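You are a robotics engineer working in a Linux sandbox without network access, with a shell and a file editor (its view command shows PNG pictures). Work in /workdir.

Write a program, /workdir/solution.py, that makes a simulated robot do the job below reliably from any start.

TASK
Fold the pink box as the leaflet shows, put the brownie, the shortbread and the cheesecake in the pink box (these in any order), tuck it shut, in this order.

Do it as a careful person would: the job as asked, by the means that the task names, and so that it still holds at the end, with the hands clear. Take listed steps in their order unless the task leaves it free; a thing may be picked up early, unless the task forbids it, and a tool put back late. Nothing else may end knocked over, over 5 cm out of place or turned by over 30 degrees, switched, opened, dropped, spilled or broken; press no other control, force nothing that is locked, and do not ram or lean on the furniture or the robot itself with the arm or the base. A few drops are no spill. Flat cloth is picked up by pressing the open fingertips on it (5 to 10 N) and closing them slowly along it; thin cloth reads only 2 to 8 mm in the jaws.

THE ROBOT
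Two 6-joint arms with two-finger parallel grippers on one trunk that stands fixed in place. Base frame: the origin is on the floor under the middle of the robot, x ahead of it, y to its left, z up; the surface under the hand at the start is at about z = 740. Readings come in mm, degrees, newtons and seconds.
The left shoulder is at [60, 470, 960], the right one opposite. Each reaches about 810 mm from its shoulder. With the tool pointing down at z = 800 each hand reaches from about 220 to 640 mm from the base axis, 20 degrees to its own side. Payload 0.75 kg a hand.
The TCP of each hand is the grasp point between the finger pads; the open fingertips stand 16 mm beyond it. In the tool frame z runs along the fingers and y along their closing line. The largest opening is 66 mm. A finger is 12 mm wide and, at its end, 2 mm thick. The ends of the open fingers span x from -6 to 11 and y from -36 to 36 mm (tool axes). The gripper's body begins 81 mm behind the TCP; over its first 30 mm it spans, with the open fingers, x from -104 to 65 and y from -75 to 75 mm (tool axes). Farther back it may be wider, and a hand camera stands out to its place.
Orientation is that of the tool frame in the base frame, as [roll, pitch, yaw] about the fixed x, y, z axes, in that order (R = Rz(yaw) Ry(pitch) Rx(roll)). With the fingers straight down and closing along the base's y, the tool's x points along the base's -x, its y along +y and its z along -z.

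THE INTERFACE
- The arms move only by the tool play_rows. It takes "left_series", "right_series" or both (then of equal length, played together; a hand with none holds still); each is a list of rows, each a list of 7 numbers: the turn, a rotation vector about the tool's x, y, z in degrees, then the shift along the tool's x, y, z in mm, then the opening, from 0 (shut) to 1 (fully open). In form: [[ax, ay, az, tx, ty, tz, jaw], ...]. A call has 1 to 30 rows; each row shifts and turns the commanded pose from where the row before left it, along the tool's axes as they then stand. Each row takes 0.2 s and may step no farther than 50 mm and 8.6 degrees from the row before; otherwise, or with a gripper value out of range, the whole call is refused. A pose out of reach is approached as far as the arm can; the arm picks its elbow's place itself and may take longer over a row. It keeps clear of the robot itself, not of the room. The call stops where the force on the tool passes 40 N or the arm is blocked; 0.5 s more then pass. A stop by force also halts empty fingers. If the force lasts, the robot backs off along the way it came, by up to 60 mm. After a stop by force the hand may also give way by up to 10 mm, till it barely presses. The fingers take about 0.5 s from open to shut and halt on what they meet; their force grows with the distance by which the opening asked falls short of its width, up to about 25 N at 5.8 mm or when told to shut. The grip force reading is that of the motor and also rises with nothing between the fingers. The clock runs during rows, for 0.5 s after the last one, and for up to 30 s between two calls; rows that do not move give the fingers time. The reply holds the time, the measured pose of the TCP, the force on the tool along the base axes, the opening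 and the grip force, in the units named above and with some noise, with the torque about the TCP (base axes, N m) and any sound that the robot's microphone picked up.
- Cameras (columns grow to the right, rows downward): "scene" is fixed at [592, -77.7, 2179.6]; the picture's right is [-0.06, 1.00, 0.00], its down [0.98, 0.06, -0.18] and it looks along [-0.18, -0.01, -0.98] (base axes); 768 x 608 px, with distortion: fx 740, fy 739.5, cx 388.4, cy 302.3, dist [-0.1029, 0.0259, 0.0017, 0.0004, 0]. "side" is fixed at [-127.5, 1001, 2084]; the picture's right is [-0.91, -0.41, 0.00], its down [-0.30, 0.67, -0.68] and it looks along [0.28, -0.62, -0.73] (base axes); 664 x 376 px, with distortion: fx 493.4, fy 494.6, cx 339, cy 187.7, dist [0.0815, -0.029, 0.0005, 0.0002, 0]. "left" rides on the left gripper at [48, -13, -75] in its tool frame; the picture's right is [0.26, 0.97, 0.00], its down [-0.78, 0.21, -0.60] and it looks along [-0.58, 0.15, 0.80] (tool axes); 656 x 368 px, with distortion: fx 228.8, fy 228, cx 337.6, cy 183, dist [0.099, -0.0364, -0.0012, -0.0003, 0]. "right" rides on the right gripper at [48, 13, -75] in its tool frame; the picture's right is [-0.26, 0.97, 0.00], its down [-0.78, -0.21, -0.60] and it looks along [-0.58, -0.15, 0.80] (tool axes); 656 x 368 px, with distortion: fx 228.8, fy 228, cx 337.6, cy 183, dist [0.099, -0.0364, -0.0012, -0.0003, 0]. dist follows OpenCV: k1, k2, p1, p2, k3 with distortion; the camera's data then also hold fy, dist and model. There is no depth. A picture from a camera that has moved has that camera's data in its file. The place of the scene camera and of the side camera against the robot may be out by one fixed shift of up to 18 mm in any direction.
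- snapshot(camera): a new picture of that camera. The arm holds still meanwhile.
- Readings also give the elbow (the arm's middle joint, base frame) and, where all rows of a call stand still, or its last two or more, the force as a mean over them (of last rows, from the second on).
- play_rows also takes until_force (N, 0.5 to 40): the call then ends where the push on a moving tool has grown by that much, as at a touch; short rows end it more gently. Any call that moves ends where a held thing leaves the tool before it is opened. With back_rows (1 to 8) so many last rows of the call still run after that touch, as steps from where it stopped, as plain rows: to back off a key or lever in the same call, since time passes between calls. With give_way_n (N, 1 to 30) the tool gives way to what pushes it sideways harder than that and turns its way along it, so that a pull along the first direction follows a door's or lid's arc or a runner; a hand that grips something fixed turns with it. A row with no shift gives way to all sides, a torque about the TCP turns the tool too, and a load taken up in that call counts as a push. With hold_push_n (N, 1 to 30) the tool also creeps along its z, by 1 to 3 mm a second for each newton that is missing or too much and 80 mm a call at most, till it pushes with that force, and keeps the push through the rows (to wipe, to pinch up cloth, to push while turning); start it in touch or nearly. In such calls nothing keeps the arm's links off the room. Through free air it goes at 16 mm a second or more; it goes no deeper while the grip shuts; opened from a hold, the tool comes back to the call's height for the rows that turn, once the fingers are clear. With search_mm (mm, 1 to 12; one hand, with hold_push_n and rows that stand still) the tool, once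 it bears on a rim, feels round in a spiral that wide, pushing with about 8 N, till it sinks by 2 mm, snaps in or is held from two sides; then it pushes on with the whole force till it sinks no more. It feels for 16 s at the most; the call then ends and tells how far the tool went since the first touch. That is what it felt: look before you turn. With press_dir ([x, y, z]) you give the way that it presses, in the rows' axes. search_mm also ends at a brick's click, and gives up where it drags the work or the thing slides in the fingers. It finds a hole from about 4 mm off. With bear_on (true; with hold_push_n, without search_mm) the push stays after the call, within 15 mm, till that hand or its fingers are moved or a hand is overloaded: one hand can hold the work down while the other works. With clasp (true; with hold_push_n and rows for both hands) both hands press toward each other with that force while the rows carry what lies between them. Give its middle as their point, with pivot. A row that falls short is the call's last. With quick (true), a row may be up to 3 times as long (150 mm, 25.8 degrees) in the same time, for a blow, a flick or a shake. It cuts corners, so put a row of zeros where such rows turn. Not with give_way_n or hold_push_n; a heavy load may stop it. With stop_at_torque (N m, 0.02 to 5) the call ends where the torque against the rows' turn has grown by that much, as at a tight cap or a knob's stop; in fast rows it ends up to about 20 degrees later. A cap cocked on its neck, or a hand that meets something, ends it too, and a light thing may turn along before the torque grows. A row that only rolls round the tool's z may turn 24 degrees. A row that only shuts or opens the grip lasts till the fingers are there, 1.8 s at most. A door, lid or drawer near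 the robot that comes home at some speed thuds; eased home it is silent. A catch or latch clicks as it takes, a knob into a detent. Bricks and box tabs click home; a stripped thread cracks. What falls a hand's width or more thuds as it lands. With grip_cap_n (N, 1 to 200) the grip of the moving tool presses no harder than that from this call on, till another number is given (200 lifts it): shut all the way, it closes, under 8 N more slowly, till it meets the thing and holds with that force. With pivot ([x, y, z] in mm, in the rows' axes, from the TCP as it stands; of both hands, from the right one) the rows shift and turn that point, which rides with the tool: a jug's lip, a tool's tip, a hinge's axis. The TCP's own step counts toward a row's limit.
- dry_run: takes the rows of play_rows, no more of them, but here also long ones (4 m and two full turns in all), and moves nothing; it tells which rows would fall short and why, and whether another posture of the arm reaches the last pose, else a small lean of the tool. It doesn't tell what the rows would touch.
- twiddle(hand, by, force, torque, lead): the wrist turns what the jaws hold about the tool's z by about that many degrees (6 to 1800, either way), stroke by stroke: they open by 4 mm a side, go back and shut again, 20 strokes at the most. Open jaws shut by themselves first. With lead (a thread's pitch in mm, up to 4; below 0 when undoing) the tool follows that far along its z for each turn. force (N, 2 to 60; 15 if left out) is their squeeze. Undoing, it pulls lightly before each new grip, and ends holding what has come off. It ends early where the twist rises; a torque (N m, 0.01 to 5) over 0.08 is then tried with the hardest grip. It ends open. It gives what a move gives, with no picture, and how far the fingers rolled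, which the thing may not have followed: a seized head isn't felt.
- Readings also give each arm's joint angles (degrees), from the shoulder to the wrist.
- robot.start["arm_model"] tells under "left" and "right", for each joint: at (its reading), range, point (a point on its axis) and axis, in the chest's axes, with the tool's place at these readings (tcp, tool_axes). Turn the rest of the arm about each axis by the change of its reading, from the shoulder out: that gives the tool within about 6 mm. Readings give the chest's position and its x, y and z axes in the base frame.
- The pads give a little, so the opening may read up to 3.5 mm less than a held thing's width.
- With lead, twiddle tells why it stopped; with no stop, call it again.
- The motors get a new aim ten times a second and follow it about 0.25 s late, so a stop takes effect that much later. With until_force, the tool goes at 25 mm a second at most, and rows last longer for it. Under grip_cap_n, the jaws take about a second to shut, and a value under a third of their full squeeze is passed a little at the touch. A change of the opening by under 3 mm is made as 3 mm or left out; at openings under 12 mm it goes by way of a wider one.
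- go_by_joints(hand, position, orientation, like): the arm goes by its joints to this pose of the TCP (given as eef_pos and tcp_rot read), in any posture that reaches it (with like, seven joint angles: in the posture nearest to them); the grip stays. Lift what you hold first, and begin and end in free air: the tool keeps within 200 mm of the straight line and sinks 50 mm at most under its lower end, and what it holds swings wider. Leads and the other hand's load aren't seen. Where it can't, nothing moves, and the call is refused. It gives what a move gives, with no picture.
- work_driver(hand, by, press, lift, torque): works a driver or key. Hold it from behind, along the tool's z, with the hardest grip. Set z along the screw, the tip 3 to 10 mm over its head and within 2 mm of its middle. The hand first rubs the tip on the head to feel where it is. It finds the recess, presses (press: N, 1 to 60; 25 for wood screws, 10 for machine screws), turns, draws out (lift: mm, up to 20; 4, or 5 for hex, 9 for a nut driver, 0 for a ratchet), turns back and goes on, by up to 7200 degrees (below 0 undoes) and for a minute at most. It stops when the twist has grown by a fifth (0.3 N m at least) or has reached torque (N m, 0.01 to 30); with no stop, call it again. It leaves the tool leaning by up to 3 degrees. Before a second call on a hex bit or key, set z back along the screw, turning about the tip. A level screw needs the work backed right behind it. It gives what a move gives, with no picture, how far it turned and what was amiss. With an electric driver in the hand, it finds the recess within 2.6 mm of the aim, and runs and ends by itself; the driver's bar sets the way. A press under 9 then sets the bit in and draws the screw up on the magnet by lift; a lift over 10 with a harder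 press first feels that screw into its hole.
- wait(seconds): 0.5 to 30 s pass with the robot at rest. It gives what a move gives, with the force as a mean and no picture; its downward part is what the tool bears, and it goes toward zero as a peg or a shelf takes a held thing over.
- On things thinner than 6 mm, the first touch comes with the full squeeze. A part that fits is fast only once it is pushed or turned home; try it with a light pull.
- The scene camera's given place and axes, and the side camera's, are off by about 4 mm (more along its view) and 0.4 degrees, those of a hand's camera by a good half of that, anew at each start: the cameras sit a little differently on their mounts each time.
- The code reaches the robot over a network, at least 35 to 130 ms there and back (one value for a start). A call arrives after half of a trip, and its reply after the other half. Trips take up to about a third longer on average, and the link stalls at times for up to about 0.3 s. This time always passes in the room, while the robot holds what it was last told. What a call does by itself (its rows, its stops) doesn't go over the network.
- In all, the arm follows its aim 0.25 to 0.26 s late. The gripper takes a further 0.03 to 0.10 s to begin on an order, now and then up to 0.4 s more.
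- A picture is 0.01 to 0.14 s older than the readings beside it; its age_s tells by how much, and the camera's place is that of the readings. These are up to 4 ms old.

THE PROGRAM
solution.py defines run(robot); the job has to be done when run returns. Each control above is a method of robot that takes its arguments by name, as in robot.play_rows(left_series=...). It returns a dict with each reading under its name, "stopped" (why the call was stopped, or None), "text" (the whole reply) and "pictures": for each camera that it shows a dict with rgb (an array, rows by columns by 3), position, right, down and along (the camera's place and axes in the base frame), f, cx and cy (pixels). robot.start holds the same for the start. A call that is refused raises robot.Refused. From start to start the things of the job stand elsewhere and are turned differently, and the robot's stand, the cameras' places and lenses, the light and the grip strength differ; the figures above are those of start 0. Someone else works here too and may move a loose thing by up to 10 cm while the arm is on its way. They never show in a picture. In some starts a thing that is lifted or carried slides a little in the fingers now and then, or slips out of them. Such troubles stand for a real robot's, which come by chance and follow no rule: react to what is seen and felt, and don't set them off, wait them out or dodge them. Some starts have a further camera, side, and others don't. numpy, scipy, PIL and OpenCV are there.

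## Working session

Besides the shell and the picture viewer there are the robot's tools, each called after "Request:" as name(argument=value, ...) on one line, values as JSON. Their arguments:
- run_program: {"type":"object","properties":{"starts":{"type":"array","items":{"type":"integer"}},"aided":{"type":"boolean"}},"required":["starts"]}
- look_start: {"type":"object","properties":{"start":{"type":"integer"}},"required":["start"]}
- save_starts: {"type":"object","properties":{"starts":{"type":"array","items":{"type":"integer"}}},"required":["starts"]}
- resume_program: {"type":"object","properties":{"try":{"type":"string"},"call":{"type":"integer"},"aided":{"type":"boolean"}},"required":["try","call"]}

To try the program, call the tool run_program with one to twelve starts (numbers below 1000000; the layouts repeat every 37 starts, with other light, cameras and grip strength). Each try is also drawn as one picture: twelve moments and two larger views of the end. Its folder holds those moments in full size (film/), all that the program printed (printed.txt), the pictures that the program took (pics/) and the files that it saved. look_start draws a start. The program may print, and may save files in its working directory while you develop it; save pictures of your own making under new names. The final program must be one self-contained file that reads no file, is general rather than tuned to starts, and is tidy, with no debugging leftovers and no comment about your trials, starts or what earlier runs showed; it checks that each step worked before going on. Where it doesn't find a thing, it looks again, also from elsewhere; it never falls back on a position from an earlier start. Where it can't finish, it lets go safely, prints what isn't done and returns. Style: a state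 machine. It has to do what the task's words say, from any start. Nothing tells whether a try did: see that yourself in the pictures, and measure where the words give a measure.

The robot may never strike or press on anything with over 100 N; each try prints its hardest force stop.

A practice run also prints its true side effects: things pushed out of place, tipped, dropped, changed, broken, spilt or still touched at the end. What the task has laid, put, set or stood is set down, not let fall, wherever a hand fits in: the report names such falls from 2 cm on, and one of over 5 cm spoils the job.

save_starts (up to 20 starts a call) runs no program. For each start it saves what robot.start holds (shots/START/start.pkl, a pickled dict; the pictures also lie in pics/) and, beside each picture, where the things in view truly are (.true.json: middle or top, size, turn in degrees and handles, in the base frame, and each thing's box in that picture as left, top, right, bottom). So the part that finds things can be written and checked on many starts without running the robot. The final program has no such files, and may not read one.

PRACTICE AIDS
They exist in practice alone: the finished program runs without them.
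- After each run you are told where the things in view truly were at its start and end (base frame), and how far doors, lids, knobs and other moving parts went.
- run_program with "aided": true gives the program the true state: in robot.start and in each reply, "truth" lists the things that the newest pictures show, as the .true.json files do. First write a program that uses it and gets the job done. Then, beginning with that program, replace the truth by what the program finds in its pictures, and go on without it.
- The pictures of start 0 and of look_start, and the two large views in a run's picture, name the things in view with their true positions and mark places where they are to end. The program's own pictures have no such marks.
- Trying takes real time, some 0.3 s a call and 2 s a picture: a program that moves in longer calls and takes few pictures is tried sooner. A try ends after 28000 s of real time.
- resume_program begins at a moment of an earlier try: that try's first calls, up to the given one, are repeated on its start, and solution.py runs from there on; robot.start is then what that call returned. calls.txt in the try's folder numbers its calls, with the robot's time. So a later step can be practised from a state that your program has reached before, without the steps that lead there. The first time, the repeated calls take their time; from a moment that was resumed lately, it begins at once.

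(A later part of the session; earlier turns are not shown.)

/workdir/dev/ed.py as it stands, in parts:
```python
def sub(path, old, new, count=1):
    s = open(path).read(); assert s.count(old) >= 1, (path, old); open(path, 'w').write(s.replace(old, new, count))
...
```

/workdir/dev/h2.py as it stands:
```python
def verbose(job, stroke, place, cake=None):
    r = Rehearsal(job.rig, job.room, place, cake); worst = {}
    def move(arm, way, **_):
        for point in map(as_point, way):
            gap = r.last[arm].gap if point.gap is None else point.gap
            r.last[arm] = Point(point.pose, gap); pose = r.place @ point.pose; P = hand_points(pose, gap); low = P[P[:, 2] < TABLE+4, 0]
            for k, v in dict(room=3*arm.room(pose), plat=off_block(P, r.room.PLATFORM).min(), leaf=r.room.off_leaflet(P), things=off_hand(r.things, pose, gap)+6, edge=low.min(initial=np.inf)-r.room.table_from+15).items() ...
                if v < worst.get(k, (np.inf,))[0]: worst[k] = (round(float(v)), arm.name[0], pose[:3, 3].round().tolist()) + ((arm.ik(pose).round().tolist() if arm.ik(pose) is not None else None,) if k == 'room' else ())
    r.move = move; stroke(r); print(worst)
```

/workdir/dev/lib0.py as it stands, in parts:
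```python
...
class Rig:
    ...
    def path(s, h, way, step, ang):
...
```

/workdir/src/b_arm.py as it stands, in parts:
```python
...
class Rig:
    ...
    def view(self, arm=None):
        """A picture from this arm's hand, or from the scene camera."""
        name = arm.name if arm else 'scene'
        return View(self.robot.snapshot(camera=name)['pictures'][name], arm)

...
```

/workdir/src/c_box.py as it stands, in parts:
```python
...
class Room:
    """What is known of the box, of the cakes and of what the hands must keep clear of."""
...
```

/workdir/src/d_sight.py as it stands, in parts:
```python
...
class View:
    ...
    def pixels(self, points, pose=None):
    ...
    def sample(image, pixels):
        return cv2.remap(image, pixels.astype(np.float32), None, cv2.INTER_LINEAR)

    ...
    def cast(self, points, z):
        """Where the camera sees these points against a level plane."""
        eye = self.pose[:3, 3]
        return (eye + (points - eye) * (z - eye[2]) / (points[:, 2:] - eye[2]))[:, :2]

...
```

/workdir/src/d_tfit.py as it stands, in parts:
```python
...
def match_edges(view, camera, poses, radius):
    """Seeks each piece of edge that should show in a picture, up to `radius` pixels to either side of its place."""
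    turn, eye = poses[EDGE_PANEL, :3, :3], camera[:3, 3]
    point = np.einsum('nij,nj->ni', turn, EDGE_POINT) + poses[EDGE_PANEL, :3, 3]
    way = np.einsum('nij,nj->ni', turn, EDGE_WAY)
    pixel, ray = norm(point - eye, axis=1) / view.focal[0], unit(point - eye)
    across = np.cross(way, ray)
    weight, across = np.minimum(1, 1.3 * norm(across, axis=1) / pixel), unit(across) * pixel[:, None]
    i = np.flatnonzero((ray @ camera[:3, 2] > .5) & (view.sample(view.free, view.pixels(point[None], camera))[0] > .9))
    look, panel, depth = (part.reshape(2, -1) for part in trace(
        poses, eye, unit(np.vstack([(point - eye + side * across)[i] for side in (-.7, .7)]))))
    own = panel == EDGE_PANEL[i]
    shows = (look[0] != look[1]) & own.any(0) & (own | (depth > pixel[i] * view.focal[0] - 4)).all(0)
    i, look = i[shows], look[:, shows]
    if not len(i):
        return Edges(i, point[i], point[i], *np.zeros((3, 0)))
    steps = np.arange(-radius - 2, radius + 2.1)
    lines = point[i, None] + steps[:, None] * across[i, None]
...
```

```bash
cd /workdir && cat dev/hooks.py | head -150; cat dev/sh.py; cat dev/lg.py
```

```text
# ==== development hooks
import pickle, os, time, sys, gzip, traceback
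_print = print; LINES = []
def print(*a, file=None, **k):
    import io; b = io.StringIO(); _print(*a, file=b, **k); LINES.append(b.getvalue())
    if MOCK or LINES[-1].startswith(('END', 'Not done', 'HALT')): _print(LINES[-1], end='')
    else: open('dbg.txt', 'a').write(LINES[-1])
MOCK = False; LASTV = []
np.set_printoptions(precision=1, suppress=True, linewidth=220)
TN = {'far side': 'left side', 'near side': 'right side', 'front': 'front wall', 'rim': 'wall top', 'inner': 'inner wall', 'back': 'back wall', 'lid': 'lid', 'flap': 'lid flap', 'far wing': 'left lid wing', 'near wing': 'right lid wing', 'far front ear': 'left front ear', 'far back ear': 'left back ear', 'near front ear': 'right front ear', 'near back ear': 'right back ear'}
SH = dict(zip(TN, 'FS NS FW RIM IW BW LID FL fw nw ffe fbe nfe nbe'.split()))
class Spy:
    def __init__(s, robot):
        s._r = robot; s.start = robot.start; s.Refused = robot.Refused; s.n = 0; s.truth = {}; s.fresh = {}; s.t = 0; s.log = []; s.dyn = []; s.rig = None; s.note(robot.start)
    def note(s, r):
        s.t = r.get('time_s', s.t)
        if r.get('truth'): s.fresh = {t['name']: t for t in r['truth']}; s.truth.update(s.fresh)
    def __getattr__(s, name):
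        f = getattr(s._r, name)
        def call(**kw):
            r = f(**kw); s.n += 1; s.note(r)
            extra = [l for l in r['text'].split('\n') if l and not l.startswith(('time_s', 'left_', 'right_', 'chest', 'left joints allow', 'right joints allow', 'taken', 'stops so far')) and 'left the tool' not in l]
            if extra: print('   !!', s.n, [e[:140] for e in extra])
            if name == 'snapshot': s.pic = r['pictures'][kw['camera']]
            elif s.rig: s.dyn.append(dict(n=s.n, t=s.t, truth=dict(s.fresh), arms={a.name: dict(goal=a.goal, force=a.aim.point.force, gap=a.aim.point.gap, motors=a.aim.motors, lead=a.aim.lead, bias=a.bias, offset=a.offset, pos=r[a.name+'_eef_pos'], rot=r[a.name+'_tcp_rot'], F=r[a.name+'_force'], w=r[a.name+'_grip_width'], gf=r[a.name+'_gripper_force']) for a in s.rig.arms}))
            return r
        return call
def true_state(T, angles, F=None):
    """T: all that was ever told; F: what the newest pictures show"""
    F = F if F and 'pink box' in F else T
    A = dict(angles); A.update({n: T['pink box '+t]['now'] for n, t in TN.items() if 'pink box '+t in T})
    b = F['pink box']; x0 = np.array([*b['centre'][:2], b['yaw']-90.])
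    if 'pink box back wall' not in F and 'pink box lid' in F and A['back'] > 3:
        p = apply(inv(on_table(*x0)), F['pink box lid']['pivot']); A['back'] = heading([-p[0]-96.6, p[2]-1.5])
    U = unfolded(A); M, P = [np.zeros(3)], [b['centre']]
    for n, t in TN.items():
        if 'pink box '+t in F and 'ear' not in n and 'wing' not in n and (PANELS[n].parent == 'base' or 'pink box '+TN[PANELS[n].parent] in F):
            M.append(apply(U[n], PANELS[n].pivot)); P.append(F['pink box '+t]['pivot'])
    M, P = np.array(M), np.array(P, float)
    x = least_squares(lambda x: np.r_[(apply(on_table(*x), M)-P)[:, :2].ravel(), x[2]-x0[2]], x0).x
    return on_table(*x), A
def show(A): return ' '.join('%s=%.0f' % (SH[n], a) for n, a in A.items() if abs(a) > .9)
def packed(pic): return {**pic, 'rgb': cv2.imencode('.png', pic['rgb'])[1]}
_view = Rig.view
def view(self, arm=None):
    v = _view(self, arm); v.record = dict(n=self.robot.n, pic=packed(self.robot.pic), pose=v.pose, arm=arm and arm.name, q=arm and arm.q); LASTV[:] = [v]; return v
Rig.view = view
_perform = Job.perform
def perform(self, stroke, place, cake=None):
    f = getattr(stroke, 'func', stroke); k = getattr(stroke, 'keywords', {}); spy = self.rig.robot
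    print('  >', spy.n, '%.0fs' % spy.t, f.__name__, *[getattr(getattr(v, 'func', v), '__name__', None) or getattr(v, 'name', None) or (place_of(v).round() if n == 'to' else v) for n, v in k.items() if n != 'grasp'], 'margin %.0f' % self.rehearse(stroke, place, cake).margin)
    _perform(self, stroke, place, cake)
Job.perform = perform
_calibrate = calibrate
def calibrate(arms, sightings, box):
    B = _calibrate(arms, sightings, box); job = JOB[0]; spy = job.rig.robot
    print('  cal', [sum(s[0].arm is a for s in sightings) for a in arms], *[a.offset for a in arms])
    spy.log.append(dict(kind='cal', views=[s[0].record for s in sightings], box0=box, box=B, truth=dict(spy.truth)))
    if spy.truth: job.delta = (B-true_state(spy.truth, job.room.angles, spy.fresh)[0])[:3, 3]; print('  delta', job.delta)
    return B
_look_at_cake = Eyes.look_at_cake
def look_at_cake(self, name, close=True):
    _look_at_cake(self, name, close); spy = self.rig.robot
    if name in spy.truth:
        t = spy.truth[name]; e = place_of(self.room.cakes[name])-[*(t['centre'][:2]+JOB[0].delta[:2]), t['yaw']]; e[2] = wrap(e[2], 90 if name == 'brownie' else 180)
        print('    cake', name, t['centre'], t['tilt'], 'err', e)
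Eyes.look_at_cake = look_at_cake
_find_cake = find_cake
def find_cake(view, name, centre, reach, *a, **k):
    c = _find_cake(view, name, centre, reach, *a, **k); spy = JOB[0].rig.robot
    if max(reach) > 10: spy.log.append(dict(kind='cake' if max(reach) > 50 else 'sees', views=[view.record], name=name, centre=centre, found=c, truth=dict(spy.truth), delta=JOB[0].delta))
    return c
_sees = Performance.sees
def sees(self, arm, name):
    if MOCK: return True
    ok = _sees(self, arm, name); spy = self.rig.robot; t = spy.truth.get(name)
    print('    sees', spy.n, name, ok, '%.2f' % LASTV[0].score, 'true', t and np.array(t['centre'])+JOB[0].delta*(1, 1, 0)-self.place[:3, 3]-CAKES[name][2]/2*Z)
    return ok
_convey = Performance.convey
def convey(self, arm, start, end):
    w = arm.width; _convey(self, arm, start, end); print('    width', w, arm.width)
Performance.convey = convey
Performance.sees = sees
JOB = []
def save(job, name):
    eyes = {k: v for k, v in job.eyes.__dict__.items() if k not in ('rig', 'room', 'table', 'fit', 'astray')}
    pickle.dump(dict(n=job.rig.robot.n, arms=[{**a.__dict__, 'aim': (a.aim.motors, tuple(a.aim.point), a.aim.lead)} for a in job.rig.arms], room=job.room.__dict__, eyes=eyes, table=job.eyes.table and {**job.eyes.table.record, 'pose': job.eyes.table.pose}, clicks=job.rig.clicks, locked=job.locked, sides=job.sides, state=job.state, visits=job.visits, strokes=job.strokes, delta=job.delta, truth=job.rig.robot.truth), open(name, 'wb'))
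def unpacked(record, arms=()):
    v = View({**record['pic'], 'rgb': cv2.imdecode(record['pic']['rgb'], 1)}, next((a for a in arms if a.name == record['arm']), None)); v.pose = record['pose']; v.q = record['q']; v.record = record; return v
def restore(job, path):
    d = pickle.load(open(path, 'rb')); spy = job.rig.robot; spy.n = d['n']; spy.truth = {**d['truth'], **spy.truth}
    for a, s in zip(job.rig.arms, d['arms']): a.__dict__.update(s); a.aim = Aim(s['aim'][0], Point(*s['aim'][1]), s['aim'][2])
    job.rig.clicks = d.get('clicks', 0); job.locked = d.get('locked', False); job.sides = d.get('sides', job.sides); job.room.__dict__.update(d['room']); job.eyes.__dict__.update(d['eyes']); job.eyes.table = unpacked(d['table']); job.state, job.visits, job.strokes, job.delta = {'raise the far side': 'raise the first side wall', 'raise the near side': 'raise the second side wall'}.get(d['state'], d['state']), d['visits'], d['strokes'], d['delta']
class Halt(BaseException): pass
def run(robot):
    spy = Spy(robot)
    if RESUME: spy.start = {**spy.start, 'pictures': pickle.load(open('/workdir/shots/0/start.pkl', 'rb'))['pictures']}
    job = Job(spy); spy.rig = job.rig; JOB[:] = [job]; job.delta = np.zeros(3); t0 = time.time()
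    if RESUME: restore(job, '/workdir/runs/'+RESUME)
    def hooked(name, f):
        def state():
            if name == UNTIL or job.visits[name] > VISITS: save(job, 'ck_end.pkl'); print('HALT call', spy.n); raise Halt
            job.visits[name] -= 1
            if job.eyes.table: save(job, 'ck_%d.pkl' % spy.n)
            job.visits[name] += 1
            return f()
        return state
    job.states = {n: hooked(n, f) for n, f in job.states.items()}
    try: globals().get('experiment', Job.run)(job)
    except Halt: pass
    except Exception as e: print('END crash', repr(e)[:200], [(f.name, f.lineno) for f in traceback.extract_tb(e.__traceback__)][-4:])
    finally:
        pickle.dump(spy.log, open('log.pkl', 'wb')); pickle.dump(spy.dyn, open('dyn.pkl', 'wb')); print('END', job.state, 'troubles', sum(l.startswith('Trouble') for l in LINES), 'visits', *job.visits.values(), 'calls', spy.n, 'sim %.0f real %.0f cpu %.0f' % (spy.t, time.time()-t0, time.process_time()))
def observe(self, views, name):
    spy = self.rig.robot; job = JOB[0]; room = self.room; rec = dict(kind='look', views=[v.record for v in views], name=name, box0=room.box, angles0=dict(room.angles), expected=dict(room.expected), delta=job.delta, state=job.state); ok = True
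    if spy.truth:
        F = dict(spy.fresh); rec['scene'] = self.rig.view().record; T = dict(spy.truth); F.update(spy.fresh)
        B, A = true_state(T, room.shapes()[0], F); B = frame(job.delta*(1, 1, 0))@B; rec.update(box=B, angles=A, truth=T, fresh=list(F))
    spy.log.append(rec); q = ''
    if SEE:
        ok = _observe(self, views, name); rec.update(box1=room.box, angles1=dict(room.angles)); f, d = map(sum, self.fit.support(self.fit.x)); q = 'q%.2f/%d%s' % (f/max(d, 1), d, '' if ok else ' NOFIT')
    sums = lambda A: {**A, 'inner': A['inner']+A['rim'], 'rim': 0}
    S = A if spy.truth else room.angles; changed = {n: a for n, a in S.items() if abs(a-getattr(job, 'last', {}).get(n, 0)) > 2.5 or n == name}; job.last = dict(S)
    if spy.truth and SEE:
        e = place_of(inv(B)@room.box); bad = show({n: sums(room.angles)[n]-a for n, a in sums(A).items() if abs(sums(room.angles)[n]-a) > 4})
        q = 'ERR %s %s %s' % (e, bad, q) if bad or norm(e[:2]) > 4.5 or abs(e[2]) > 1.2 or not ok else ''
    print('    look', spy.n, name, place_of(B if spy.truth else room.box).round(), ' '.join('%s=%.0f' % (SH[n], a) for n, a in changed.items()), q)
    if spy.truth and SEE < 2: room.box = B; room.angles = {n: a*(abs(a) > 1.5) for n, a in A.items()}; room.expected = {}; return True
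    return ok
_observe = getattr(Eyes, 'observe', None); Eyes.observe = observe
"""compact dbg"""
import sys,re,glob
for f in sorted(glob.glob(f'/workdir/runs/{sys.argv[1]}{"" if "start" in sys.argv[1] else "*"}/dbg.txt')):
    out=[]; on=len(sys.argv)<3
    for l in open(f):
        l=' '.join(l.split())
        if not on:
            on=sys.argv[2] in l; continue
        if len(sys.argv)>3 and sys.argv[3] in l: break
        l=re.sub(r'Trouble \([a-z ]*\)','T',l).replace('[ ','[').replace('. ',' ').replace('.]',']').replace('-0 ','0 ')
        if l.startswith('Done'): out.append('\n'); continue
        m=re.match(r'look (\d+) [a-z ]+(\[.*)',l)
        if m: l=m.group(2)
        m=re.match(r'> (\d+) \d+s (\w+) (.*)margin (.*)',l)
        if m: l='>%s %s m%s'%(m.group(1),m.group(2) if m.group(2)!='steadied' else m.group(3).split()[0],m.group(4))
        out.append(l+'; ')
    print('##',f.split('/')[-2],''.join(out))
import sys,pickle,numpy as np,glob
G={'__name__':'sol'}; exec(open('/workdir/solution.py').read(),G); globals().update({k:v for k,v in G.items() if k not in('print','__name__')})
def logs(pat,kind):
    for f in sorted(glob.glob(f'/workdir/runs/{pat}/log.pkl')):
        for r in pickle.load(open(f,'rb')):
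            if r.get('kind')==kind: r['run']=f.split('/')[-2]; yield r
def img(rec): return cv2.imdecode(rec['pic']['rgb'],1)[...,::-1].copy()
def sheet(ims,cols,out,scale=1):
    ims=[cv2.resize(i,None,fx=scale,fy=scale,interpolation=cv2.INTER_AREA if scale<1 else cv2.INTER_LINEAR) for i in ims]; h,w=max(i.shape[0] for i in ims),max(i.shape[1] for i in ims)
    S=np.zeros((h*-(-len(ims)//cols),w*cols,3),np.uint8)
    for k,i in enumerate(ims): S[k//cols*h:k//cols*h+i.shape[0],k%cols*w:k%cols*w+i.shape[1]]=i
    cv2.imwrite(out,S)
```

```bash
cd /workdir && python3 dev/sh.py 085_start17 "Done: set the cakes" | cut -c1-220 | head -50
```

```text
## 085_start17 [438 -127 53] FS=0; >89 drag m55; [342 -187 53] FS=0; >105 prise m76; [343 -183 52] FS=4; >128 prise m78; [336 -174 52] FS=28; >146 scoop m37; [336 -177 53] FS=81; 
[336 -177 53] NS=1 ERR [-0.8 -1.9 0 ] q0.36/324 NOFIT; [336 -177 53] NS=1 ERR [0.5 0.6 0 ] q0.35/324 NOFIT; [336 -177 53] NS=1 ERR [0.5 0.6 0 ] q0.36/325 NOFIT; T: the box cannot be made out; [336 -177 53] NS=1 ERR [0.5 
```

```bash
cd /workdir && cat dev/ob.py; python3 dev/sh.py 085_start16 "Done: set the cakes" | cut -c1-900; python3 dev/sh.py 085_start24 "Done: set the cakes" | cut -c1-1500; python3 dev/sh.py 085_start10 "Done: set the cakes" | cut -c1-1500
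```

```text
import sys,time; sys.path.insert(0,'/workdir/dev'); from lg import *
import types
AR={n:types.SimpleNamespace(name=n) for n in ('left','right')}
def vw(rec):
    v=unpacked(rec); v.arm=AR.get(rec['arm']); return v
def eyes_for(run):
    e=Eyes(None,Room())
    for r in logs(run,'cal'): e.mask_fingers([vw(x) for x in r['views']])
    return e
def overlay(fit,x=None,scale=1.5):
    x=fit.x if x is None else x; ims=[]
    for v,cam,ed in zip(fit.views,fit.cameras(x),fit.edges(x,2)):
        im=cv2.resize(img(v.record),None,fx=scale,fy=scale); f=cv2.resize(v.free,None,fx=scale,fy=scale); im[f<.5]=im[f<.5]//2+np.uint8([40,0,0])
        if len(ed.point):
          for p,s,o in zip((v.pixels(ed.point,cam)+.5)*scale-.5,ed.strength,ed.offset): cv2.circle(im,tuple(np.int32(np.round(p*16))),14,(0,255,0) if s>.4 and abs(o)<1.5 else (255,0,0) if s<=.4 else (0,0,255),-1,cv2.LINE_AA,4)
        ims.append(im)
    return ims
def one(e,r,prev=None):
    z=lambda A:{n:a*(abs(a)>1.5) for n,a in A.items()}
    e.room.box=r['box0']; e.room.expected=dict(r.get('expected',r.get('touched')))
    if prev is not None: e.room.angles=z(prev['angles'] if 'expected' not in r else r['angles0'])
    t=time.process_time(); ok=G['_observe'](e,[vw(x) for x in r['views']],r['name']); return time.process_time()-t,ok
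def report(i,e,r,t,all=True):
    sums=lambda A:{**A,'inner':A['inner']+A['rim'],'rim':0}
    f,d=map(sum,e.fit.support(e.fit.x)); A=sums(r.get('angles',r.get('angles1'))); B=sums(e.room.angles); err=place_of(inv(r.get('box',r.get('box1')))@on_table(*e.fit.x[:3]))
    if all or not t[1] or norm(err[:2])>4.5 or any(abs(B[n]-a)>4 for n,a in A.items()) or f<.75*d or e.astray:
        print(i,r['name'],'%.0fs'%t[0],'q %.2f/%d'%(f/max(d,1),d),'' if t[1] else 'NOFIT',err,' '.join('%s=%.0f%+.0f'%(SH[n],a,B[n]-a) for n,a in A.items() if abs(B[n]-a)>3 or n==r['name']),e.astray or '')
if __name__=='__main__':
    run=sys.argv[1]; R=list(logs(run,'look')); e=eyes_for(run); ims=[]
    pick=eval('np.r_[%s]'%sys.argv[2]) if len(sys.argv)>2 else range(len(R))
    if len(pick)<5:
        for r in R[:pick[0]:3]: e.mask_fingers([vw(x) for x in r['views']])
    for i in pick:
        if i<len(R):
            t=one(e,R[i],R[max(0,i-1)] if len(pick)<5 or i==pick[0] else None); report(i,e,R[i],t,len(pick)<5)
            if len(pick)<5: ims+=overlay(e.fit,scale=1.15)
    if ims: sheet(ims,2,'/tmp/s.png')
## 085_start16 [363 -132 56] FS=0; >112 drag m59; [334 -184 55] FS=0; >126 prise m70; [329 -177 55] FS=16; >152 scoop m38; [336 -183 55] FS=82; 
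[336 -183 55] NS=1 ERR [-0.9 -0.5 0 ] q0.40/330 NOFIT; [336 -183 55] NS=1 ERR [0.7 0.9 0 ] q0.40/337 NOFIT; [336 -183 55] NS=1 ERR [0.7 0.9 0 ] q0.41/332 NOFIT; T: the box cannot be made out; [336 -183 55] NS=1 ERR [0.7 0.9 0 ] q0.40/335 NOFIT; [336 -183 55] NS=1 ERR [0.7 0.9 0 ] q0.40/336 NOFIT; [336 -183 55] NS=1 ERR [0.7 0.9 0 ] q0.41/333 NOFIT; T: the box cannot be made out; [336 -183 55] NS=1 ERR [0.7 0.9 0 ] q0.41/333 NOFIT; [336 -183 55] NS=1 ERR [0.7 0.9 0 ] q0.41/333 NOFIT; [336 -183 55] NS=1 ERR [0.7 0.9 0 ] q0.41/333 NOFIT; T: the box cannot be made out; [336 -183 55] NS=1 ERR [0.7 0.9 0 ] q0.41/332 NOFIT; [336 -183 55] NS=1 ERR [0.7 0.9 0 ] q0.41/331 NOFIT; [336 -183 55] NS=1 ERR [0.7 0.9 0 ] q0.41/331 NOFIT; T: the box cannot be made out; [336 -183 55] NS=1 ERR [0.7 0.9 0 ] q0.41/332 NOFIT; [336 -183 55] NS=1 ERR [0.7 0.9 0 ] q0.41/332 NOFIT; [336 -183 55] NS=1 ERR [0.7 0.9 
## 085_start24 [459 -231 126] NS=0; >111 prise m50; [472 -223 127] NS=25; >135 drag m73; [435 -206 127] NS=25; >150 scoop m20; !! 162 ['right hand out of reach, approached as far as the arm can: row 3 (row 3: joint 6 at its end (1 is at the shoulder); short by 3.0 mm and 3.0 ']; !! 164 ['stopped in row 8 (right hand): the force on the tool passed its limit at 48 N (the readings are from after the stop); the commanded pose is ']; T: stopped in row 8 (right hand): the force on the tool passed its limit at 48 N (the readings are from after the stop); !! 166 ["right hand out of reach, approached as far as the arm can: row 5 (row 5: the arm would meet the robot's body; short by 8.0 mm and 0.0 degree"]; !! 167 ["right hand out of reach, approached as far as the arm can: row 1 (row 1: the arm would meet the robot's body; short by 10.0 mm and 1.0 degre"]; !! 168 ["right hand out of reach, approached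 as far as the arm can: row 1 (row 1: the arm would meet the robot's body; short by 6.0 mm and 6.0 degree"]; !! 170 ["right hand out of reach, approached as far as the arm can: row 1 (row 1: the arm would meet the robot's body; short by 14.0 mm and 5.0 degre"]; [435 -205 130] NS=28 ERR [-9 0.3 0.7] q0.95/283; >172 scoop m18; !! 173 ['stopped in row 9 (right hand): the force on the tool passed its limit at 40 N (the readings are from after the stop); the commanded pose is ']; T: stopped in row 9 (right hand): the force on the tool passed its limit at 40 N (the readings are from after the st
[439 -198 129] FS=1; >209 drag m81; [343 -202 131] FS=1 nfe=11 ERR [-0.4 1.3 0.3] nfe=-11 q0.84/290; >225 drag m91; [340 -202 130] FS=1 ERR [-0.7 1.1 0.2] nfe=-12 q0.85/311; >240 drag m91; [338 -201 128] FS=1 ERR [-0.6 1.2 0.4] nfe=-13 q0.85/313; >253 drag m90; [338 -201 127] FS=1 ERR [-0.7 1.1 0.3] nfe=-12 q0.84/322; >268 drag m90; [337 -200 126] FS=1 ERR [-0.6 1.2 0.3] nfe=-13 q0.87/322; >280 drag m90; [335 -199 125] FS=1 ERR [-0.5 0.9 0.3] nfe=-12 q0.86/320; >291 drag m90; [334 -200 124] FS=1 ERR [-1.1 1.1 0.3] nfe=-12 q0.83/347; >302 drag m90; [333 -200 123] FS=1 ERR [-1.3 1 0.3] nfe=-12 q0.84/339; >317 drag m90; [331 -200 122] FS=1 ERR [-1.4 0.7 0.3] nfe=-12 q0.85/346; >329 drag m90; [330 -201 121] FS=1 ERR [-1.6 0.9 0.3] nfe=-12 q0.85/345; >343 drag m90; [328 -200 120] FS=1 ERR [-1.1 0.9 0.2] nfe=-12 q0.85/347; >356 drag m89; 
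## 085_start10 [344 -246 110] NS=0; >114 drag m86; [378 -258 106] NS=0; >129 drag m94; [386 -266 105] NS=0; >141 prise m15; [408 -265 102] NS=23; >164 drag m86; [394 -212 103] NS=23; >179 drag m98; [392 -245 102] NS=23; >194 drag m100; [386 -226 103] NS=23; >209 drag m100; [387 -233 103] NS=23; >225 drag m100; [387 -235 103] NS=23; >238 drag m98; [382 -245 103] NS=23; >249 drag m96; [386 -241 103] NS=23; >264 drag m99; [384 -241 103] NS=23; >279 drag m98; 
```

```bash
cd /workdir && python3 dev/ob.py 085_start17 5
```

```text
5 near side 1s q 0.36/324 NOFIT [0.6 0.6 0.2] NS=1-1 {'near wing', 'near back ear', 'front', 'back', 'lid', 'base', 'near side'}
```

View /tmp/s.png

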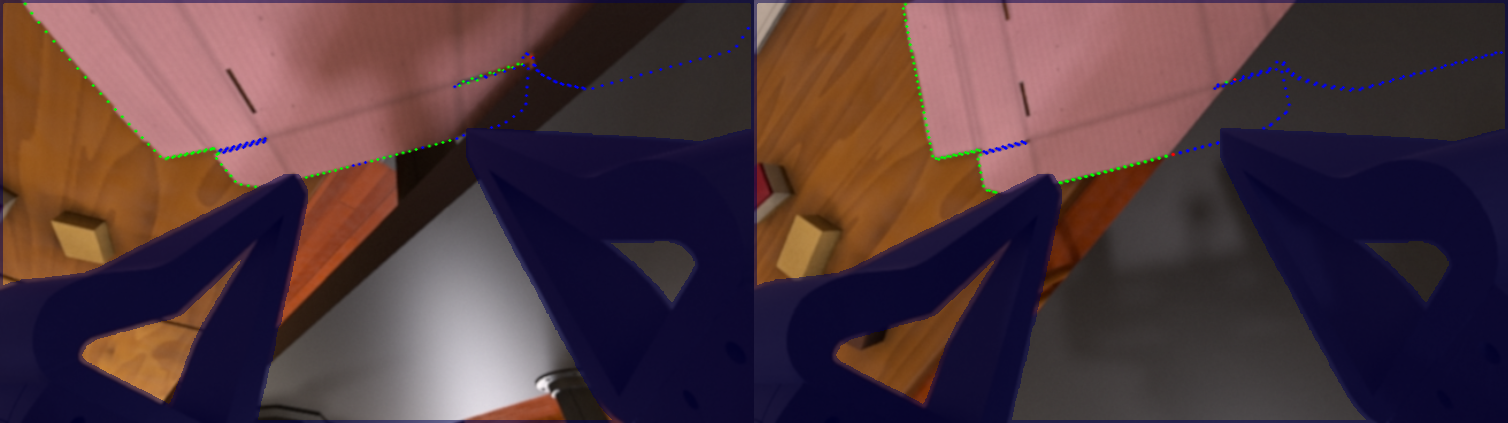

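```bash
cd /workdir && python3 dev/sh.py 085_start1 | cut -c1-700; python3 dev/sh.py 085_start3 | cut -c1-500; ls runs/085_start1 | head -20
```

```text
## 085_start1 
cal [8, 8] [0.6 0 -0.5 -2.3 0.8 1.4] [1 -0.1 0.2 -0.7 -2 -1.2]; delta [1.9 3.5 0 ]; 
cake brownie [360.0, 90.0, 751.0] 0 err [-0.9 -1.5 1 ]; >46 move_cake m51; sees 50 brownie True 1.68 true [0.9 1.5 0 ]; width 43.7 43.7; cake brownie [517.0, 207.0, 751.0] 0 err [-1.9 -3.5 2 ]; cake shortbread [550.0, 43.0, 749.0] 0 err [1.1 -2.5 1 ]; >64 move_cake m26; sees 69 shortbread True 1.84 true [-1.1 2.5 -0.5]; width 35.6 35.6; cake shortbread [534.0, 310.0, 749.0] 0 err [-0.9 -3.5 1 ]; 
[334 -187 96] NS=0; >88 drag m85; [447 -195 94] NS=0; >100 prise m60; [458 -192 94] NS=27; >116 scoop m18; [459 -193 94] NS=82; 
[459 -193 94] FS=1; >139 drag m84; [342 -199 96] FS=1; >155 prise m32; [328 -200 96] FS=15; >177 prise m32; [322 -201 96] FS=40; >196 scoop m12; [322 -205 97] FS=81; 
[322 -205 97] fbe=-1; >219 carry m87; [381 -225 90] fbe=-1; >232 turn_ear m102; [388 -217 86] fbe=81; 
[388 -217 86] nbe=-1; >252 turn_ear m20; [385 -212 88] nbe=82; 
[385 -212 88] nfe=-1; >272 turn_ear m26; [376 -211 86] nfe=83; 
[376 -211 86] ffe=-1; >295 turn_ear m36; [379 -211 87] ffe=84; 
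[379 -211 87] IW=-0; >315 carry m88; [358 -288 90] IW=-0; >328 prise m68; [358 -306 90] IW=13; >350 prise m68; [358 -314 91] IW=26; >372 scoop m48; [354 -310 90] IW=66; 
[354 -310 90] FW=1; >397 carry m27; [435 -95 90] FW=1; >412 lock_front m17; !! 458 ['heard: click, click']; [434 -97 90] FW=90 RIM=82 IW=97 FS=89 ffe=90 NS=89 nfe=90; 
[434 -97 90] fw=0; >475 carry m24; [349 -23 90] fw=0; >490 prise m37; [349 -21 89] fw=7; >510 prise m39; [344 -20 88] fw=35; >535 scoop m41; [341 -25 89] fw=81; >553 flatten m37; [337 -26 89] fw=93; 
[337 -26 89] FL=0; >577 prise m59; [335 -12 90] FL=17; >602 scoop m73; [326 -16 91] FL=64; 
[326 -16 91] nw=1; >623 carry m18; [458 -28 90] nw=1; >637 prise m57; [478 -26 90] nw=16; >659 scoop m26; T: the near wing slipped out of the pinch; [486 -24 93] nw=16; >676 scoop m14; [487 -24 92] nw=64; >692 flatten m35; [493 -24 92] nw=94; 
[493 -24 92] nbe=82; >717 carry m54; [406 -15 89] nbe=82; >732 turn_ear m5; [412 -17 88] nbe=91; 
[412 -17 88] fbe=80; >766 turn_ear m26; [403 -15 90] fbe=91; 
[403 -15 90] LID=-0; >797 lift_lid m35; [403 -16 91] BW=14 LID=-1 ERR [1.1 0.7 0.5] BW=-6 q0.94/319; >820 raise_back m61; [404 -18 90] BW=33 LID=-1; 
[404 -18 90]; >851 carry m28; [372 21 89]; cake cheesecake [395.0, 234.0, 751.0] 0 err [-0.9 -2.5 1 ]; >872 move_cake m14; sees 878 cheesecake False 0.29 true [52.9 81.5 -0.5]; T: the cheesecake is no longer there; [372 21 89]; cake cheesecake [447.0, 313.0, 751.0] 0 err [0.1 -2.5 1 ]; >893 move_cake m14; sees 897 cheesecake True 1.36 true [-0.1 2.5 -0.5]; width 35.4 35.4; [372 21 89]; cake cheesecake [407.0, 48.0, 754.0] 0 err [-2.5 -2.3 2 ]; 
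[372 21 89]; cake shortbread [534.0, 310.0, 749.0] 0 err [0.1 -1.5 1 ]; >927 move_cake m15; sees 933 shortbread True 1.51 true [-0.1 1.5 -0.5]; width 35.1 36.2; [372 21 89]; cake shortbread [330.0, 49.0, 752.0] 0 err [-1.7 -2.3 2 ]; 
[372 21 89]; cake brownie [517.0, 207.0, 751.0] 0 err [0.1 -1.5 2 ]; >964 move_cake m32; sees 970 brownie True 1.83 true [-0.1 1.5 0 ]; width 44.0 44.0; [372 21 89]; cake brownie [361.0, -13.0, 754.0] 0 err [-1.3 -3.4 1 ]; 
[372 21 89] FL=62; >992 bend_lid m54; [372 20 89] BW=52 LID=49 FL=62 ERR [-3.7 0.7 0.5] BW=6 LID=-8 q0.88/339; >1019 tuck m43; [368 16 89] BW=90 LID=89 FL=91; 

## 085_start3 
cal [8, 8] [-1.7 0.1 0 4.8 -0.2 -0.3] [0.5 0.4 -0.2 -3.2 0.5 -1.1]; delta [-0.6 -3 0 ]; 
cake shortbread [510.0, 84.0, 749.0] 0 err [-0.4 1 0 ]; >47 move_cake m9; sees 53 shortbread True 1.72 true [0.4 -1 -0.5]; width 33.5 33.3; cake shortbread [498.0, 211.0, 749.0] 0 err [1.6 2 0 ]; cake brownie [332.0, 76.0, 751.0] 0 err [1.6 0 1 ]; >70 move_cake m68; sees 76 brownie True 1.50 true [-1.6 0 0 ]; width 44.3 44.3; cake brownie [337.0, 212.0, 751.0] 0 err [1.6 1 -1 ]; cake cheesecake [572.0, -79.0, 751.0] 0 err [0.6 -3 0 ]; >93 move_cake m15; sees 99 cheesecake True 1.55 true [-0.6 3 
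[353 -286 87] FS=0; >143 drag m72; [326 -210 89] FS=0; >160 prise m31; [321 -209 89] FS=16; >183 prise m32; [314 -209 89] FS=40; >204 scoop m36; [317 -212 89] FS=82; 
[317 -212 89] NS=0 ERR [-1.5 -2.6 -0.3] q0.56/506 NOFIT; [317 -212 89] NS=0 ERR [-0.2 -0.2 0 ] NS=55 q0.62/487; >237 carry m35; [459 -197 90] NS=0; >251 prise m60; [478 -195 89] NS=25; >273 scoop m20; [477 -194 89] NS=79; 
[477 -194 89] fbe=-1; >293 carry m16; [378 -227 91] fbe=-1; >307 turn_ear m107; [382 -218 86] fbe=80; 
[382 -218 86] nbe=-0; >325 turn_ear m14; [375 -215 89] nbe=83; 
[375 -215 89] nfe=-0; >345 turn_ear m17; [372 -218 86] nfe=82; 
[372 -218 86] ffe=-1; >368 turn_ear m28; [376 -222 88] ffe=83; 
[376 -222 88] IW=-0; >390 carry m94; [365 -285 90] IW=-0; >404 prise m62; [366 -296 90] RIM=3 IW=17; >427 scoop m38; [361 -293 90] IW=68; 
[361 -293 90] FW=1; >452 carry m38; [396 -89 90] FW=0; >468 lock_front m16; !! 514 ['heard: click, click']; [396 -86 90] FW=90 RIM=80 IW=99 FS=89 ffe=90 NS=89 nfe=90; 
[396 -86 90] fw=0; >536 carry m26; [344 -22 90] fw=0; >550 prise m30; [342 -19 88] fw=12; >572 prise m33; [333 -16 86] fw=31; >595 scoop m39; [332 -21 86] fw=81; >612 flatten m33; [329 -22 86] fw=94; 
[329 -22 86] FL=1; >637 prise m41; [328 -14 87] FL=31; >659 scoop m51; [313 -15 89] FL=63; 
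[313 -16 89] nw=0; >681 carry m17; [457 -26 91] nw=0; >696 prise m58; [475 -23 92] nw=26; >717 scoop m24; [479 -25 91] nw=82; >737 flatten m40; [483 -25 91] nw=94; 
[483 -25 91] nbe=82; >762 carry m54; [403 -13 91] nbe=82; >778 turn_ear m5; [411 -14 89] nbe=92; 
[411 -15 89] fbe=80; >809 turn_ear m27; [405 -13 91] fbe=92; 
[405 -13 91] LID=-0; >838 lift_lid m33; [406 -13 91] BW=14 LID=-1 ERR [-1.6 -2.2 -0.4] BW=-6 q0.94/331; >863 raise_back m61; [407 -16 91] BW=34 LID=-1 FL=60; 
[407 -16 91]; >895 carry m31; [372 19 90]; cake cheesecake [418.0, 294.0, 751.0] 0 err [0.6 1 0 ]; >916 move_cake m14; sees 922 cheesecake True 1.63 true [-0.6 -1 -0.5]; width 36.4 36.4; [372 19 90]; cake cheesecake [411.0, 57.0, 754.0] 0 err [0.4 0.1 1 ]; 
[372 19 90]; cake shortbread [498.0, 211.0, 749.0] 0 err [1.6 1 0 ]; >953 move_cake m15; sees 959 shortbread True 1.66 true [-1.6 -1 -0.5]; width 35.3 35.3; [372 19 90]; cake shortbread [335.0, 57.0, 752.0] 0 err [1.5 -0.2 1 ]; 
[372 19 90]; cake brownie [337.0, 212.0, 751.0] 0 err [0.6 0 -1 ]; >988 move_cake m36; sees 994 brownie True 1.50 true [-0.6 0 0 ]; width 44.5 44.5; [372 19 90]; cake brownie [369.0, -6.0, 754.0] 0 err [0.6 1.5 0 ]; 
[372 19 90] FL=60; >1017 bend_lid m47; [371 19 89] BW=51 LID=48 FL=60 fbe=89 nbe=88; >1044 tuck m43; [368 24 88] BW=87 LID=86 FL=91; >1087 press_lid m40; [368 24 88] LID=93 FL=87 ERR [1.3 -2 0.1] LID=-5 q0.98/214; >1100 press_lid m39; [368 24 88] FL=86 ERR [1.8 -1.5 0.1] LID=-5 q0.99/209; 

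calls.txt
ck_1012.pkl
ck_1058.pkl
ck_111.pkl
ck_128.pkl
ck_133.pkl
ck_149.pkl
ck_171.pkl
ck_190.pkl
ck_208.pkl
ck_214.pkl
ck_227.pkl
ck_242.pkl
ck_247.pkl
ck_261.pkl
ck_266.pkl
ck_283.pkl
ck_289.pkl
ck_3.pkl
ck_303.pkl
```

```bash
cd /workdir && ls runs/085_start1 | grep -v ck_; ls runs/085_start1/film; cat dev/build.sh; cat dev/mock2.py; cat dev/stn.py
```

```text
calls.txt
dbg.txt
dyn.pkl
film
film.png
log.pkl
pics
printed.txt
solution.py
00_0s.png
01_175s.png
02_582s.png
03_848s.png
04_1176s.png
05_1430s.png
06_1764s.png
07_2008s.png
08_2201s.png
09_2335s.png
10_2495s.png
11_2669s.png
#!/bin/bash
# build.sh "RESUME=..;UNTIL=..;SEE=.." extra files
cd /workdir; { cat src/*.py dev/hooks.py; echo "RESUME = UNTIL = None; SEE = 2; VISITS = 99"; echo "$1"; shift; for f in "$@"; do cat dev/$f; done; } > solution.py; python3 -m py_compile solution.py
"""Kinematic stand-in: arms follow exactly, strokes leave what was expected."""
import sys,pickle,runpy,json,os,time
import numpy as np
from scipy.spatial.transform import Rotation as Ro
def go(S):
    st=pickle.load(open(f'/workdir/shots/{S}/start.pkl','rb')); st.pop('truth',None)
    things={t['name']:t for t in json.load(open(f'/workdir/shots/{S}/pics/000_scene.true.json'))['things']}
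    G={'__name__':'sol'}; exec(compile(open('/workdir/solution.py').read(),'solution.py','exec'),G)
    class M:
        Refused=RuntimeError; mock=1
        def __init__(s):
            s.T={}; s.w={}; s.t=0
            for h in ('left','right'):
                T=np.eye(4); T[:3,3]=st[h+'_eef_pos']; T[:3,:3]=Ro.from_euler('xyz',st[h+'_tcp_rot'],degrees=True).as_matrix(); s.T[h]=T; s.w[h]=66
            s.start=dict(st); s.start.update(s.rd())
        def rd(s):
            r=dict(stopped=None,text='heard: click' if 0 else '',time_s=s.t,pictures=st['pictures'])
            for h in s.T: r.update({h+'_eef_pos':s.T[h][:3,3].tolist(),h+'_tcp_rot':Ro.from_matrix(s.T[h][:3,:3]).as_euler('xyz',degrees=True).tolist(),h+'_grip_width':(max(s.w[h],8) if not 22<s.w[h]<34 else s.w[h]+8),h+'_force':[0,0,0],h+'_ft_torque':[0,0,0],h+'_joint angles':[0]*7,h+'_gripper_force':0})
            return r
        def play_rows(s,**k):
            n=0
            for h in s.T:
                for r in k.get(h+'_series',[]):
                    assert np.linalg.norm(r[:3])<=8.6 and np.linalg.norm(r[3:6])<=50
                    D=np.eye(4); D[:3,:3]=Ro.from_rotvec(np.radians(r[:3])).as_matrix(); D[:3,3]=r[3:6]; s.T[h]=s.T[h]@D; s.w[h]=66*r[6]
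                n=max(n,len(k.get(h+'_series',[])))
            assert 0<n<=30; s.t+=.6+.2*n
            return s.rd()
        def snapshot(s,camera): return s.rd()
        def wait(s,seconds): s.t+=seconds; return s.rd()
    E=G['Eyes']; ot=G['on_table']
    def obs(self,views,name): self.room.angles.update(self.room.expected); self.room.expected={}; return True
    E.observe=obs
    E.find_cake=lambda self,name,was=None: ot(*things[name]['centre'][:2],things[name]['yaw'])
    G['find_cake']=lambda view,name,*a,**k: G['JOB'][0].room.cakes[name]
    G['sight_blank']=lambda view,box:(view,np.linalg.inv(view.pose)@box,np.eye(6)*.01)
    G['_find_cake']=lambda view,name,*a,**k: None
    _lock=G['lock_front']
    def lock_front(do):
        _lock(do)
        if hasattr(do,'rig'): G['press_rim'](do,45); do.rig.clicks=2
    G['lock_front']=lock_front
    G['MOCK']=True; G['save']=lambda *a:None; G['RESUME']=None; G['packed']=lambda p:None
    os.makedirs('/tmp/mock',exist_ok=True); os.chdir('/tmp/mock'); G['run'](M())
for S in sys.argv[1:]: print('#### start',S); go(S)
import sys; sys.path.insert(0,'/workdir/dev'); from lg import *
exec(open('/workdir/dev/h2.py').read())
class Rb: start=pickle.load(open('/workdir/shots/0/start.pkl','rb')); Refused=RuntimeError
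job=Job(Rb()); job.room.table_from=150; job.room.box=on_table(400,-100,90)
def scan(strokes,xs,ys,turn=90):
    print('     ',*['%4d'%y for y in ys])
    for x in xs: print('%5d'%x,*['%4d'%min(99,min(max(job.rehearse(s,on_table(x,y,turn)).margin for s in alt) for alt in strokes)) for y in ys])
```

View /workdir/runs/085_start1/film.png

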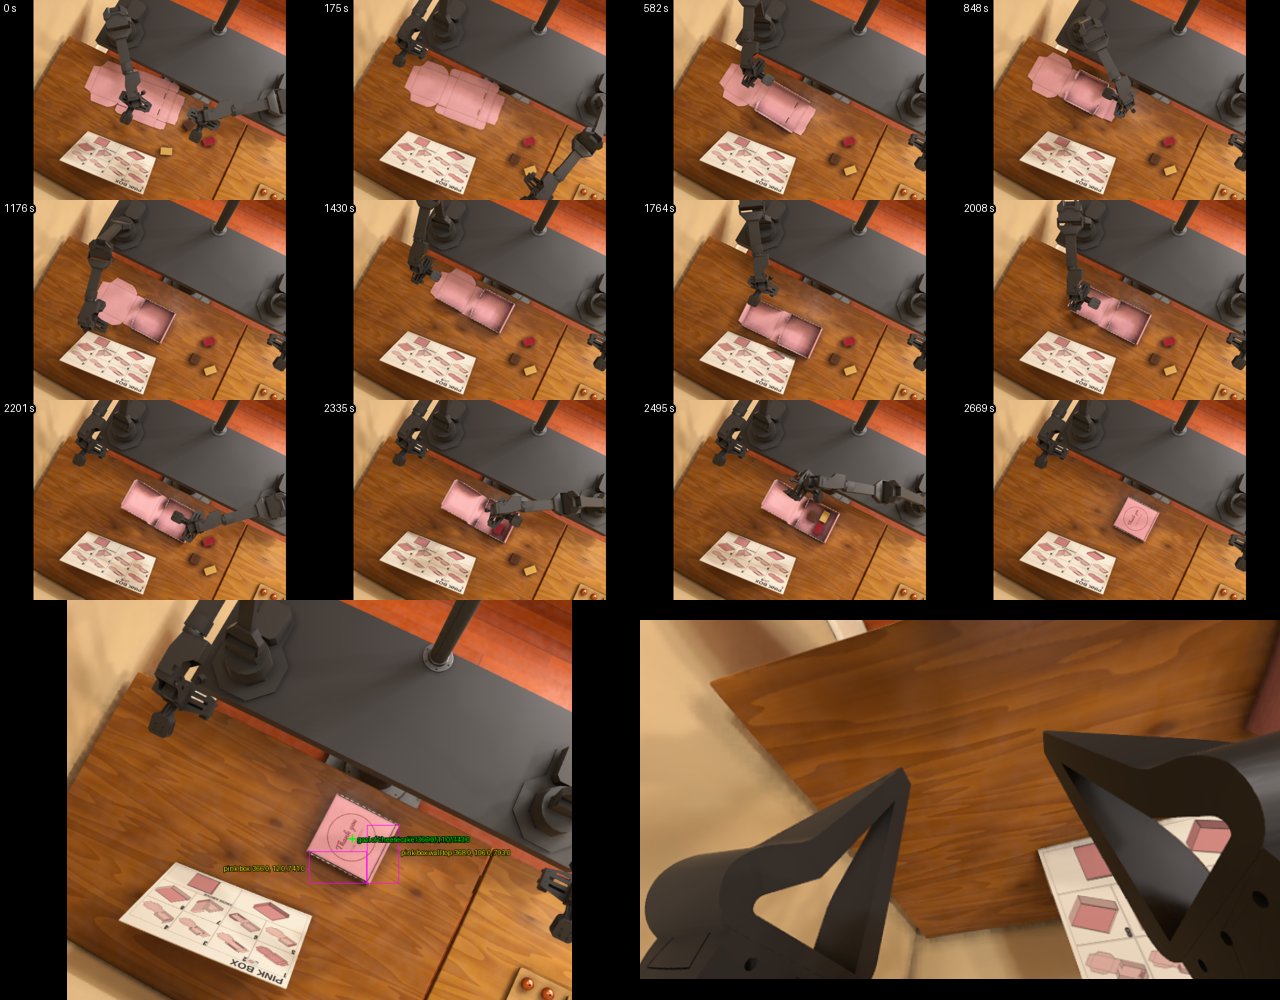

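```bash
cd /workdir && cat runs/085_start1/printed.txt | tail -20; grep -n "scoop" -A12 runs/085_start24/dbg.txt | cut -c1-330 | head -40; python3 dev/dy.py 085_start24 150 165 r 2>&1 | cut -c1-200 | head -30
```

```text
END None troubles 2 visits 1 1 3 4 5 3 2 2 2 5 3 6 3 6 3 2 3 4 2 2 3 calls 1066 sim 2669 real 1264 cpu 105
26:  > 150 317s scoop 32 140 near side -55 -1 8 margin 20
27-   !! 162 ['right hand out of reach, approached as far as the arm can: row 3 (row 3: joint 6 at its end (1 is at the shoulder); short by 3.0 mm and 3.0 ']
28-   !! 164 ['stopped in row 8 (right hand): the force on the tool passed its limit at 48 N (the readings are from after the stop); the commanded pose is ']
29-Trouble (raise the first side wall): stopped in row 8 (right hand): the force on the tool passed its limit at 48 N (the readings are from after the stop)
30-   !! 166 ["right hand out of reach, approached as far as the arm can: row 5 (row 5: the arm would meet the robot's body; short by 8.0 mm and 0.0 degree"]
31-   !! 167 ["right hand out of reach, approached as far as the arm can: row 1 (row 1: the arm would meet the robot's body; short by 10.0 mm and 1.0 degre"]
32-   !! 168 ["right hand out of reach, approached as far as the arm can: row 1 (row 1: the arm would meet the robot's body; short by 6.0 mm and 6.0 degree"]
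33-   !! 170 ["right hand out of reach, approached as far as the arm can: row 1 (row 1: the arm would meet the robot's body; short by 14.0 mm and 5.0 degre"]
34-    look 172 near side [ 435. -205.  130.] NS=28 ERR [-9.   0.3  0.7]  q0.95/283
35:  > 172 366s scoop 55 140 near side -55 -1 0 margin 18
36-   !! 173 ['stopped in row 9 (right hand): the force on the tool passed its limit at 40 N (the readings are from after the stop); the commanded pose is ']
37-Trouble (raise the first side wall): stopped in row 9 (right hand): the force on the tool passed its limit at 40 N (the readings are from after the stop)
38-    look 182 near side [ 441. -201.  129.] NS=30 
39:  > 182 391s scoop 55 140 near side -55 -1 0 margin 15
40-    look 203 near side [ 439. -198.  129.] NS=81 
41-Done: raise the first side wall
42-    look 209 far side [ 439. -198.  129.] FS=1 
43-  > 209 462s drag (-50, -15) -90 0 [ 325. -200.  130.] margin 81
44-    look 225 far side [ 343. -202.  131.] FS=1 nfe=11 ERR [-0.4  1.3  0.3] nfe=-11 q0.84/290
45-  > 225 485s drag (-50, -15) -90 0 [ 325. -200.  131.] margin 91
46-    look 240 far side [ 340. -202.  130.] FS=1 ERR [-0.7  1.1  0.2] nfe=-12 q0.85/311
47-  > 240 506s drag (-50, -15) -90 0 [ 325. -200.  130.] margin 91
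48-    look 253 far side [ 338. -201.  128.] FS=1 ERR [-0.6  1.2  0.4] nfe=-13 q0.85/313
49-  > 253 525s drag (-50, -15) -90 0 [ 325. -200.  129.] margin 90
50-    look 268 far side [ 338. -201.  127.] FS=1 ERR [-0.7  1.1  0.3] nfe=-12 q0.84/322
51-  > 268 546s drag (-50, -15) -90 0 [ 325. -200.  128.] margin 90
Traceback (most recent call last):
  File "/workdir/dev/dy.py", line 13, in <module>
    arm=arms[k]; a=d['arms'][arm.name]; arm.offset=a['offset']; arm.read({arm.name+'_tcp_rot':a['rot'],arm.name+'_eef_pos':a['pos'],arm.name+'_grip_width':a['w'],arm.name+'_joint angles':[0]*7})
                                                                ~~~~~~~~^^^^^^^^^^^^^^^^^^^^^^^^^^^^^^^^^^^^^^^^^^^^^^^^^^^^^^^^^^^^^^^^^^^^^^^^^^^^^^^^^^^^^^^^^^^^^^^^^^^^^^^^^^^^^^^^^^^^^^^^^^
  File "<string>", line 194, in read
KeyError: 'right_force'
```

```bash
cd /workdir && cp -r src /tmp/src_085 && cat dev/ed.py && python3 - <<'E'
import sys; sys.path.insert(0,'dev'); from ed import *
sub(T,"""    i = np.flatnonzero((ray @ camera[:3, 2] > .5) & (view.sample(view.free, view.pixels(point[None], camera))[0] > .9))
""","""    (_, brink), _, (_, top) = Room.PLATFORM
    i = np.flatnonzero((ray @ camera[:3, 2] > .5) & (view.sample(view.free, view.pixels(point[None], camera))[0] > .9)
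                       & (np.minimum(point[:, 0], view.cast(point, top)[:, 0]) > brink + 10))
""")
E
dev/build.sh "SEE=2"; for s in 17 16 3 24; do echo == $s; python3 dev/ob.py 085_start$s 0:9; done; python3 dev/ob.py 085_start3 5,6
```

```text
def sub(path, old, new, count=1):
    s = open(path).read(); assert s.count(old) >= 1, (path, old); open(path, 'w').write(s.replace(old, new, count))
def cut(path, a, b, new):
    s = open(path).read(); i = s.index(a); j = s.index(b, i) if b else len(s); open(path, 'w').write(s[:i] + new + s[j:])
A, B, C, D, T, E, F, G, H, K = ['/workdir/src/%s.py' % n for n in 'a_geometry b_arm c_box d_sight d_tfit e_eyes f_motion g_strokes h_job'.split()] + ['/workdir/dev/hooks.py']
== 17
0 far side 0s q 0.74/382  [-1.  -1.3  0.2] FS=0-0 {'base', 'front'}
1 far side 0s q 0.75/319  [-2.5 -2.1  0.1] FS=0-0 
2 far side 0s q 0.68/318  [-2.3 -2.4  0.2] FS=4-1 
5 near side 0s q 0.63/160  [0.8 0.6 0.2] NS=1-1 {'base', 'front'}
6 near side 0s q 0.62/159  [0.6 0.6 0.2] NS=1-1 {'base', 'front'}
7 near side 0s q 0.63/160  [1.1 0.7 0.3] NS=1-1 {'base', 'front'}
8 near side 0s q 0.63/161  [0.8 0.5 0.3] NS=1-1 {'base', 'front'}
== 16
4 near side 0s q 0.68/163  [0.7 0.5 0.3] NS=1-1 {'front', 'base'}
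5 near side 0s q 0.68/165  [1.  0.1 0.2] NS=1-1 {'front', 'base'}
6 near side 0s q 0.69/164  [1.1 0.3 0.2] NS=1-1 {'front', 'base'}
7 near side 0s q 0.70/163  [0.7 0.  0.2] NS=1-1 {'front', 'base'}
8 near side 0s q 0.69/165  [0.8 0.3 0.2] NS=1-1 {'front', 'base'}
== 3
1 far side 0s q 0.74/347  [-1.1 -1.4 -0.2] FS=0-0 
2 far side 1s q 0.73/409  [-1.6 -1.6 -0.2] FS=16+1 
3 far side 1s q 0.73/366  [-1.2 -1.3 -0.2] FS=40+0 {'base', 'back'}
== 24
2 near side 0s q 0.79/519  [-0.6  0.7  0.3] NS=25+1 {'base', 'back'}
3 near side 0s q 0.95/283  [-9.   0.3  0.7] NS=28-2 
7 far side 0s q 0.84/290  [-0.4  1.3  0.3] FS=1-1 nfe=11-11 
8 far side 0s q 0.85/311  [-0.7  1.1  0.2] FS=1-1 nfe=12-12 
5 near side 0s q 0.82/268  [-0.3  0.2 -0. ] NS=0-0 
6 near side 0s q 0.83/268  [-0.2  0.4 -0. ] NS=0-0 
```

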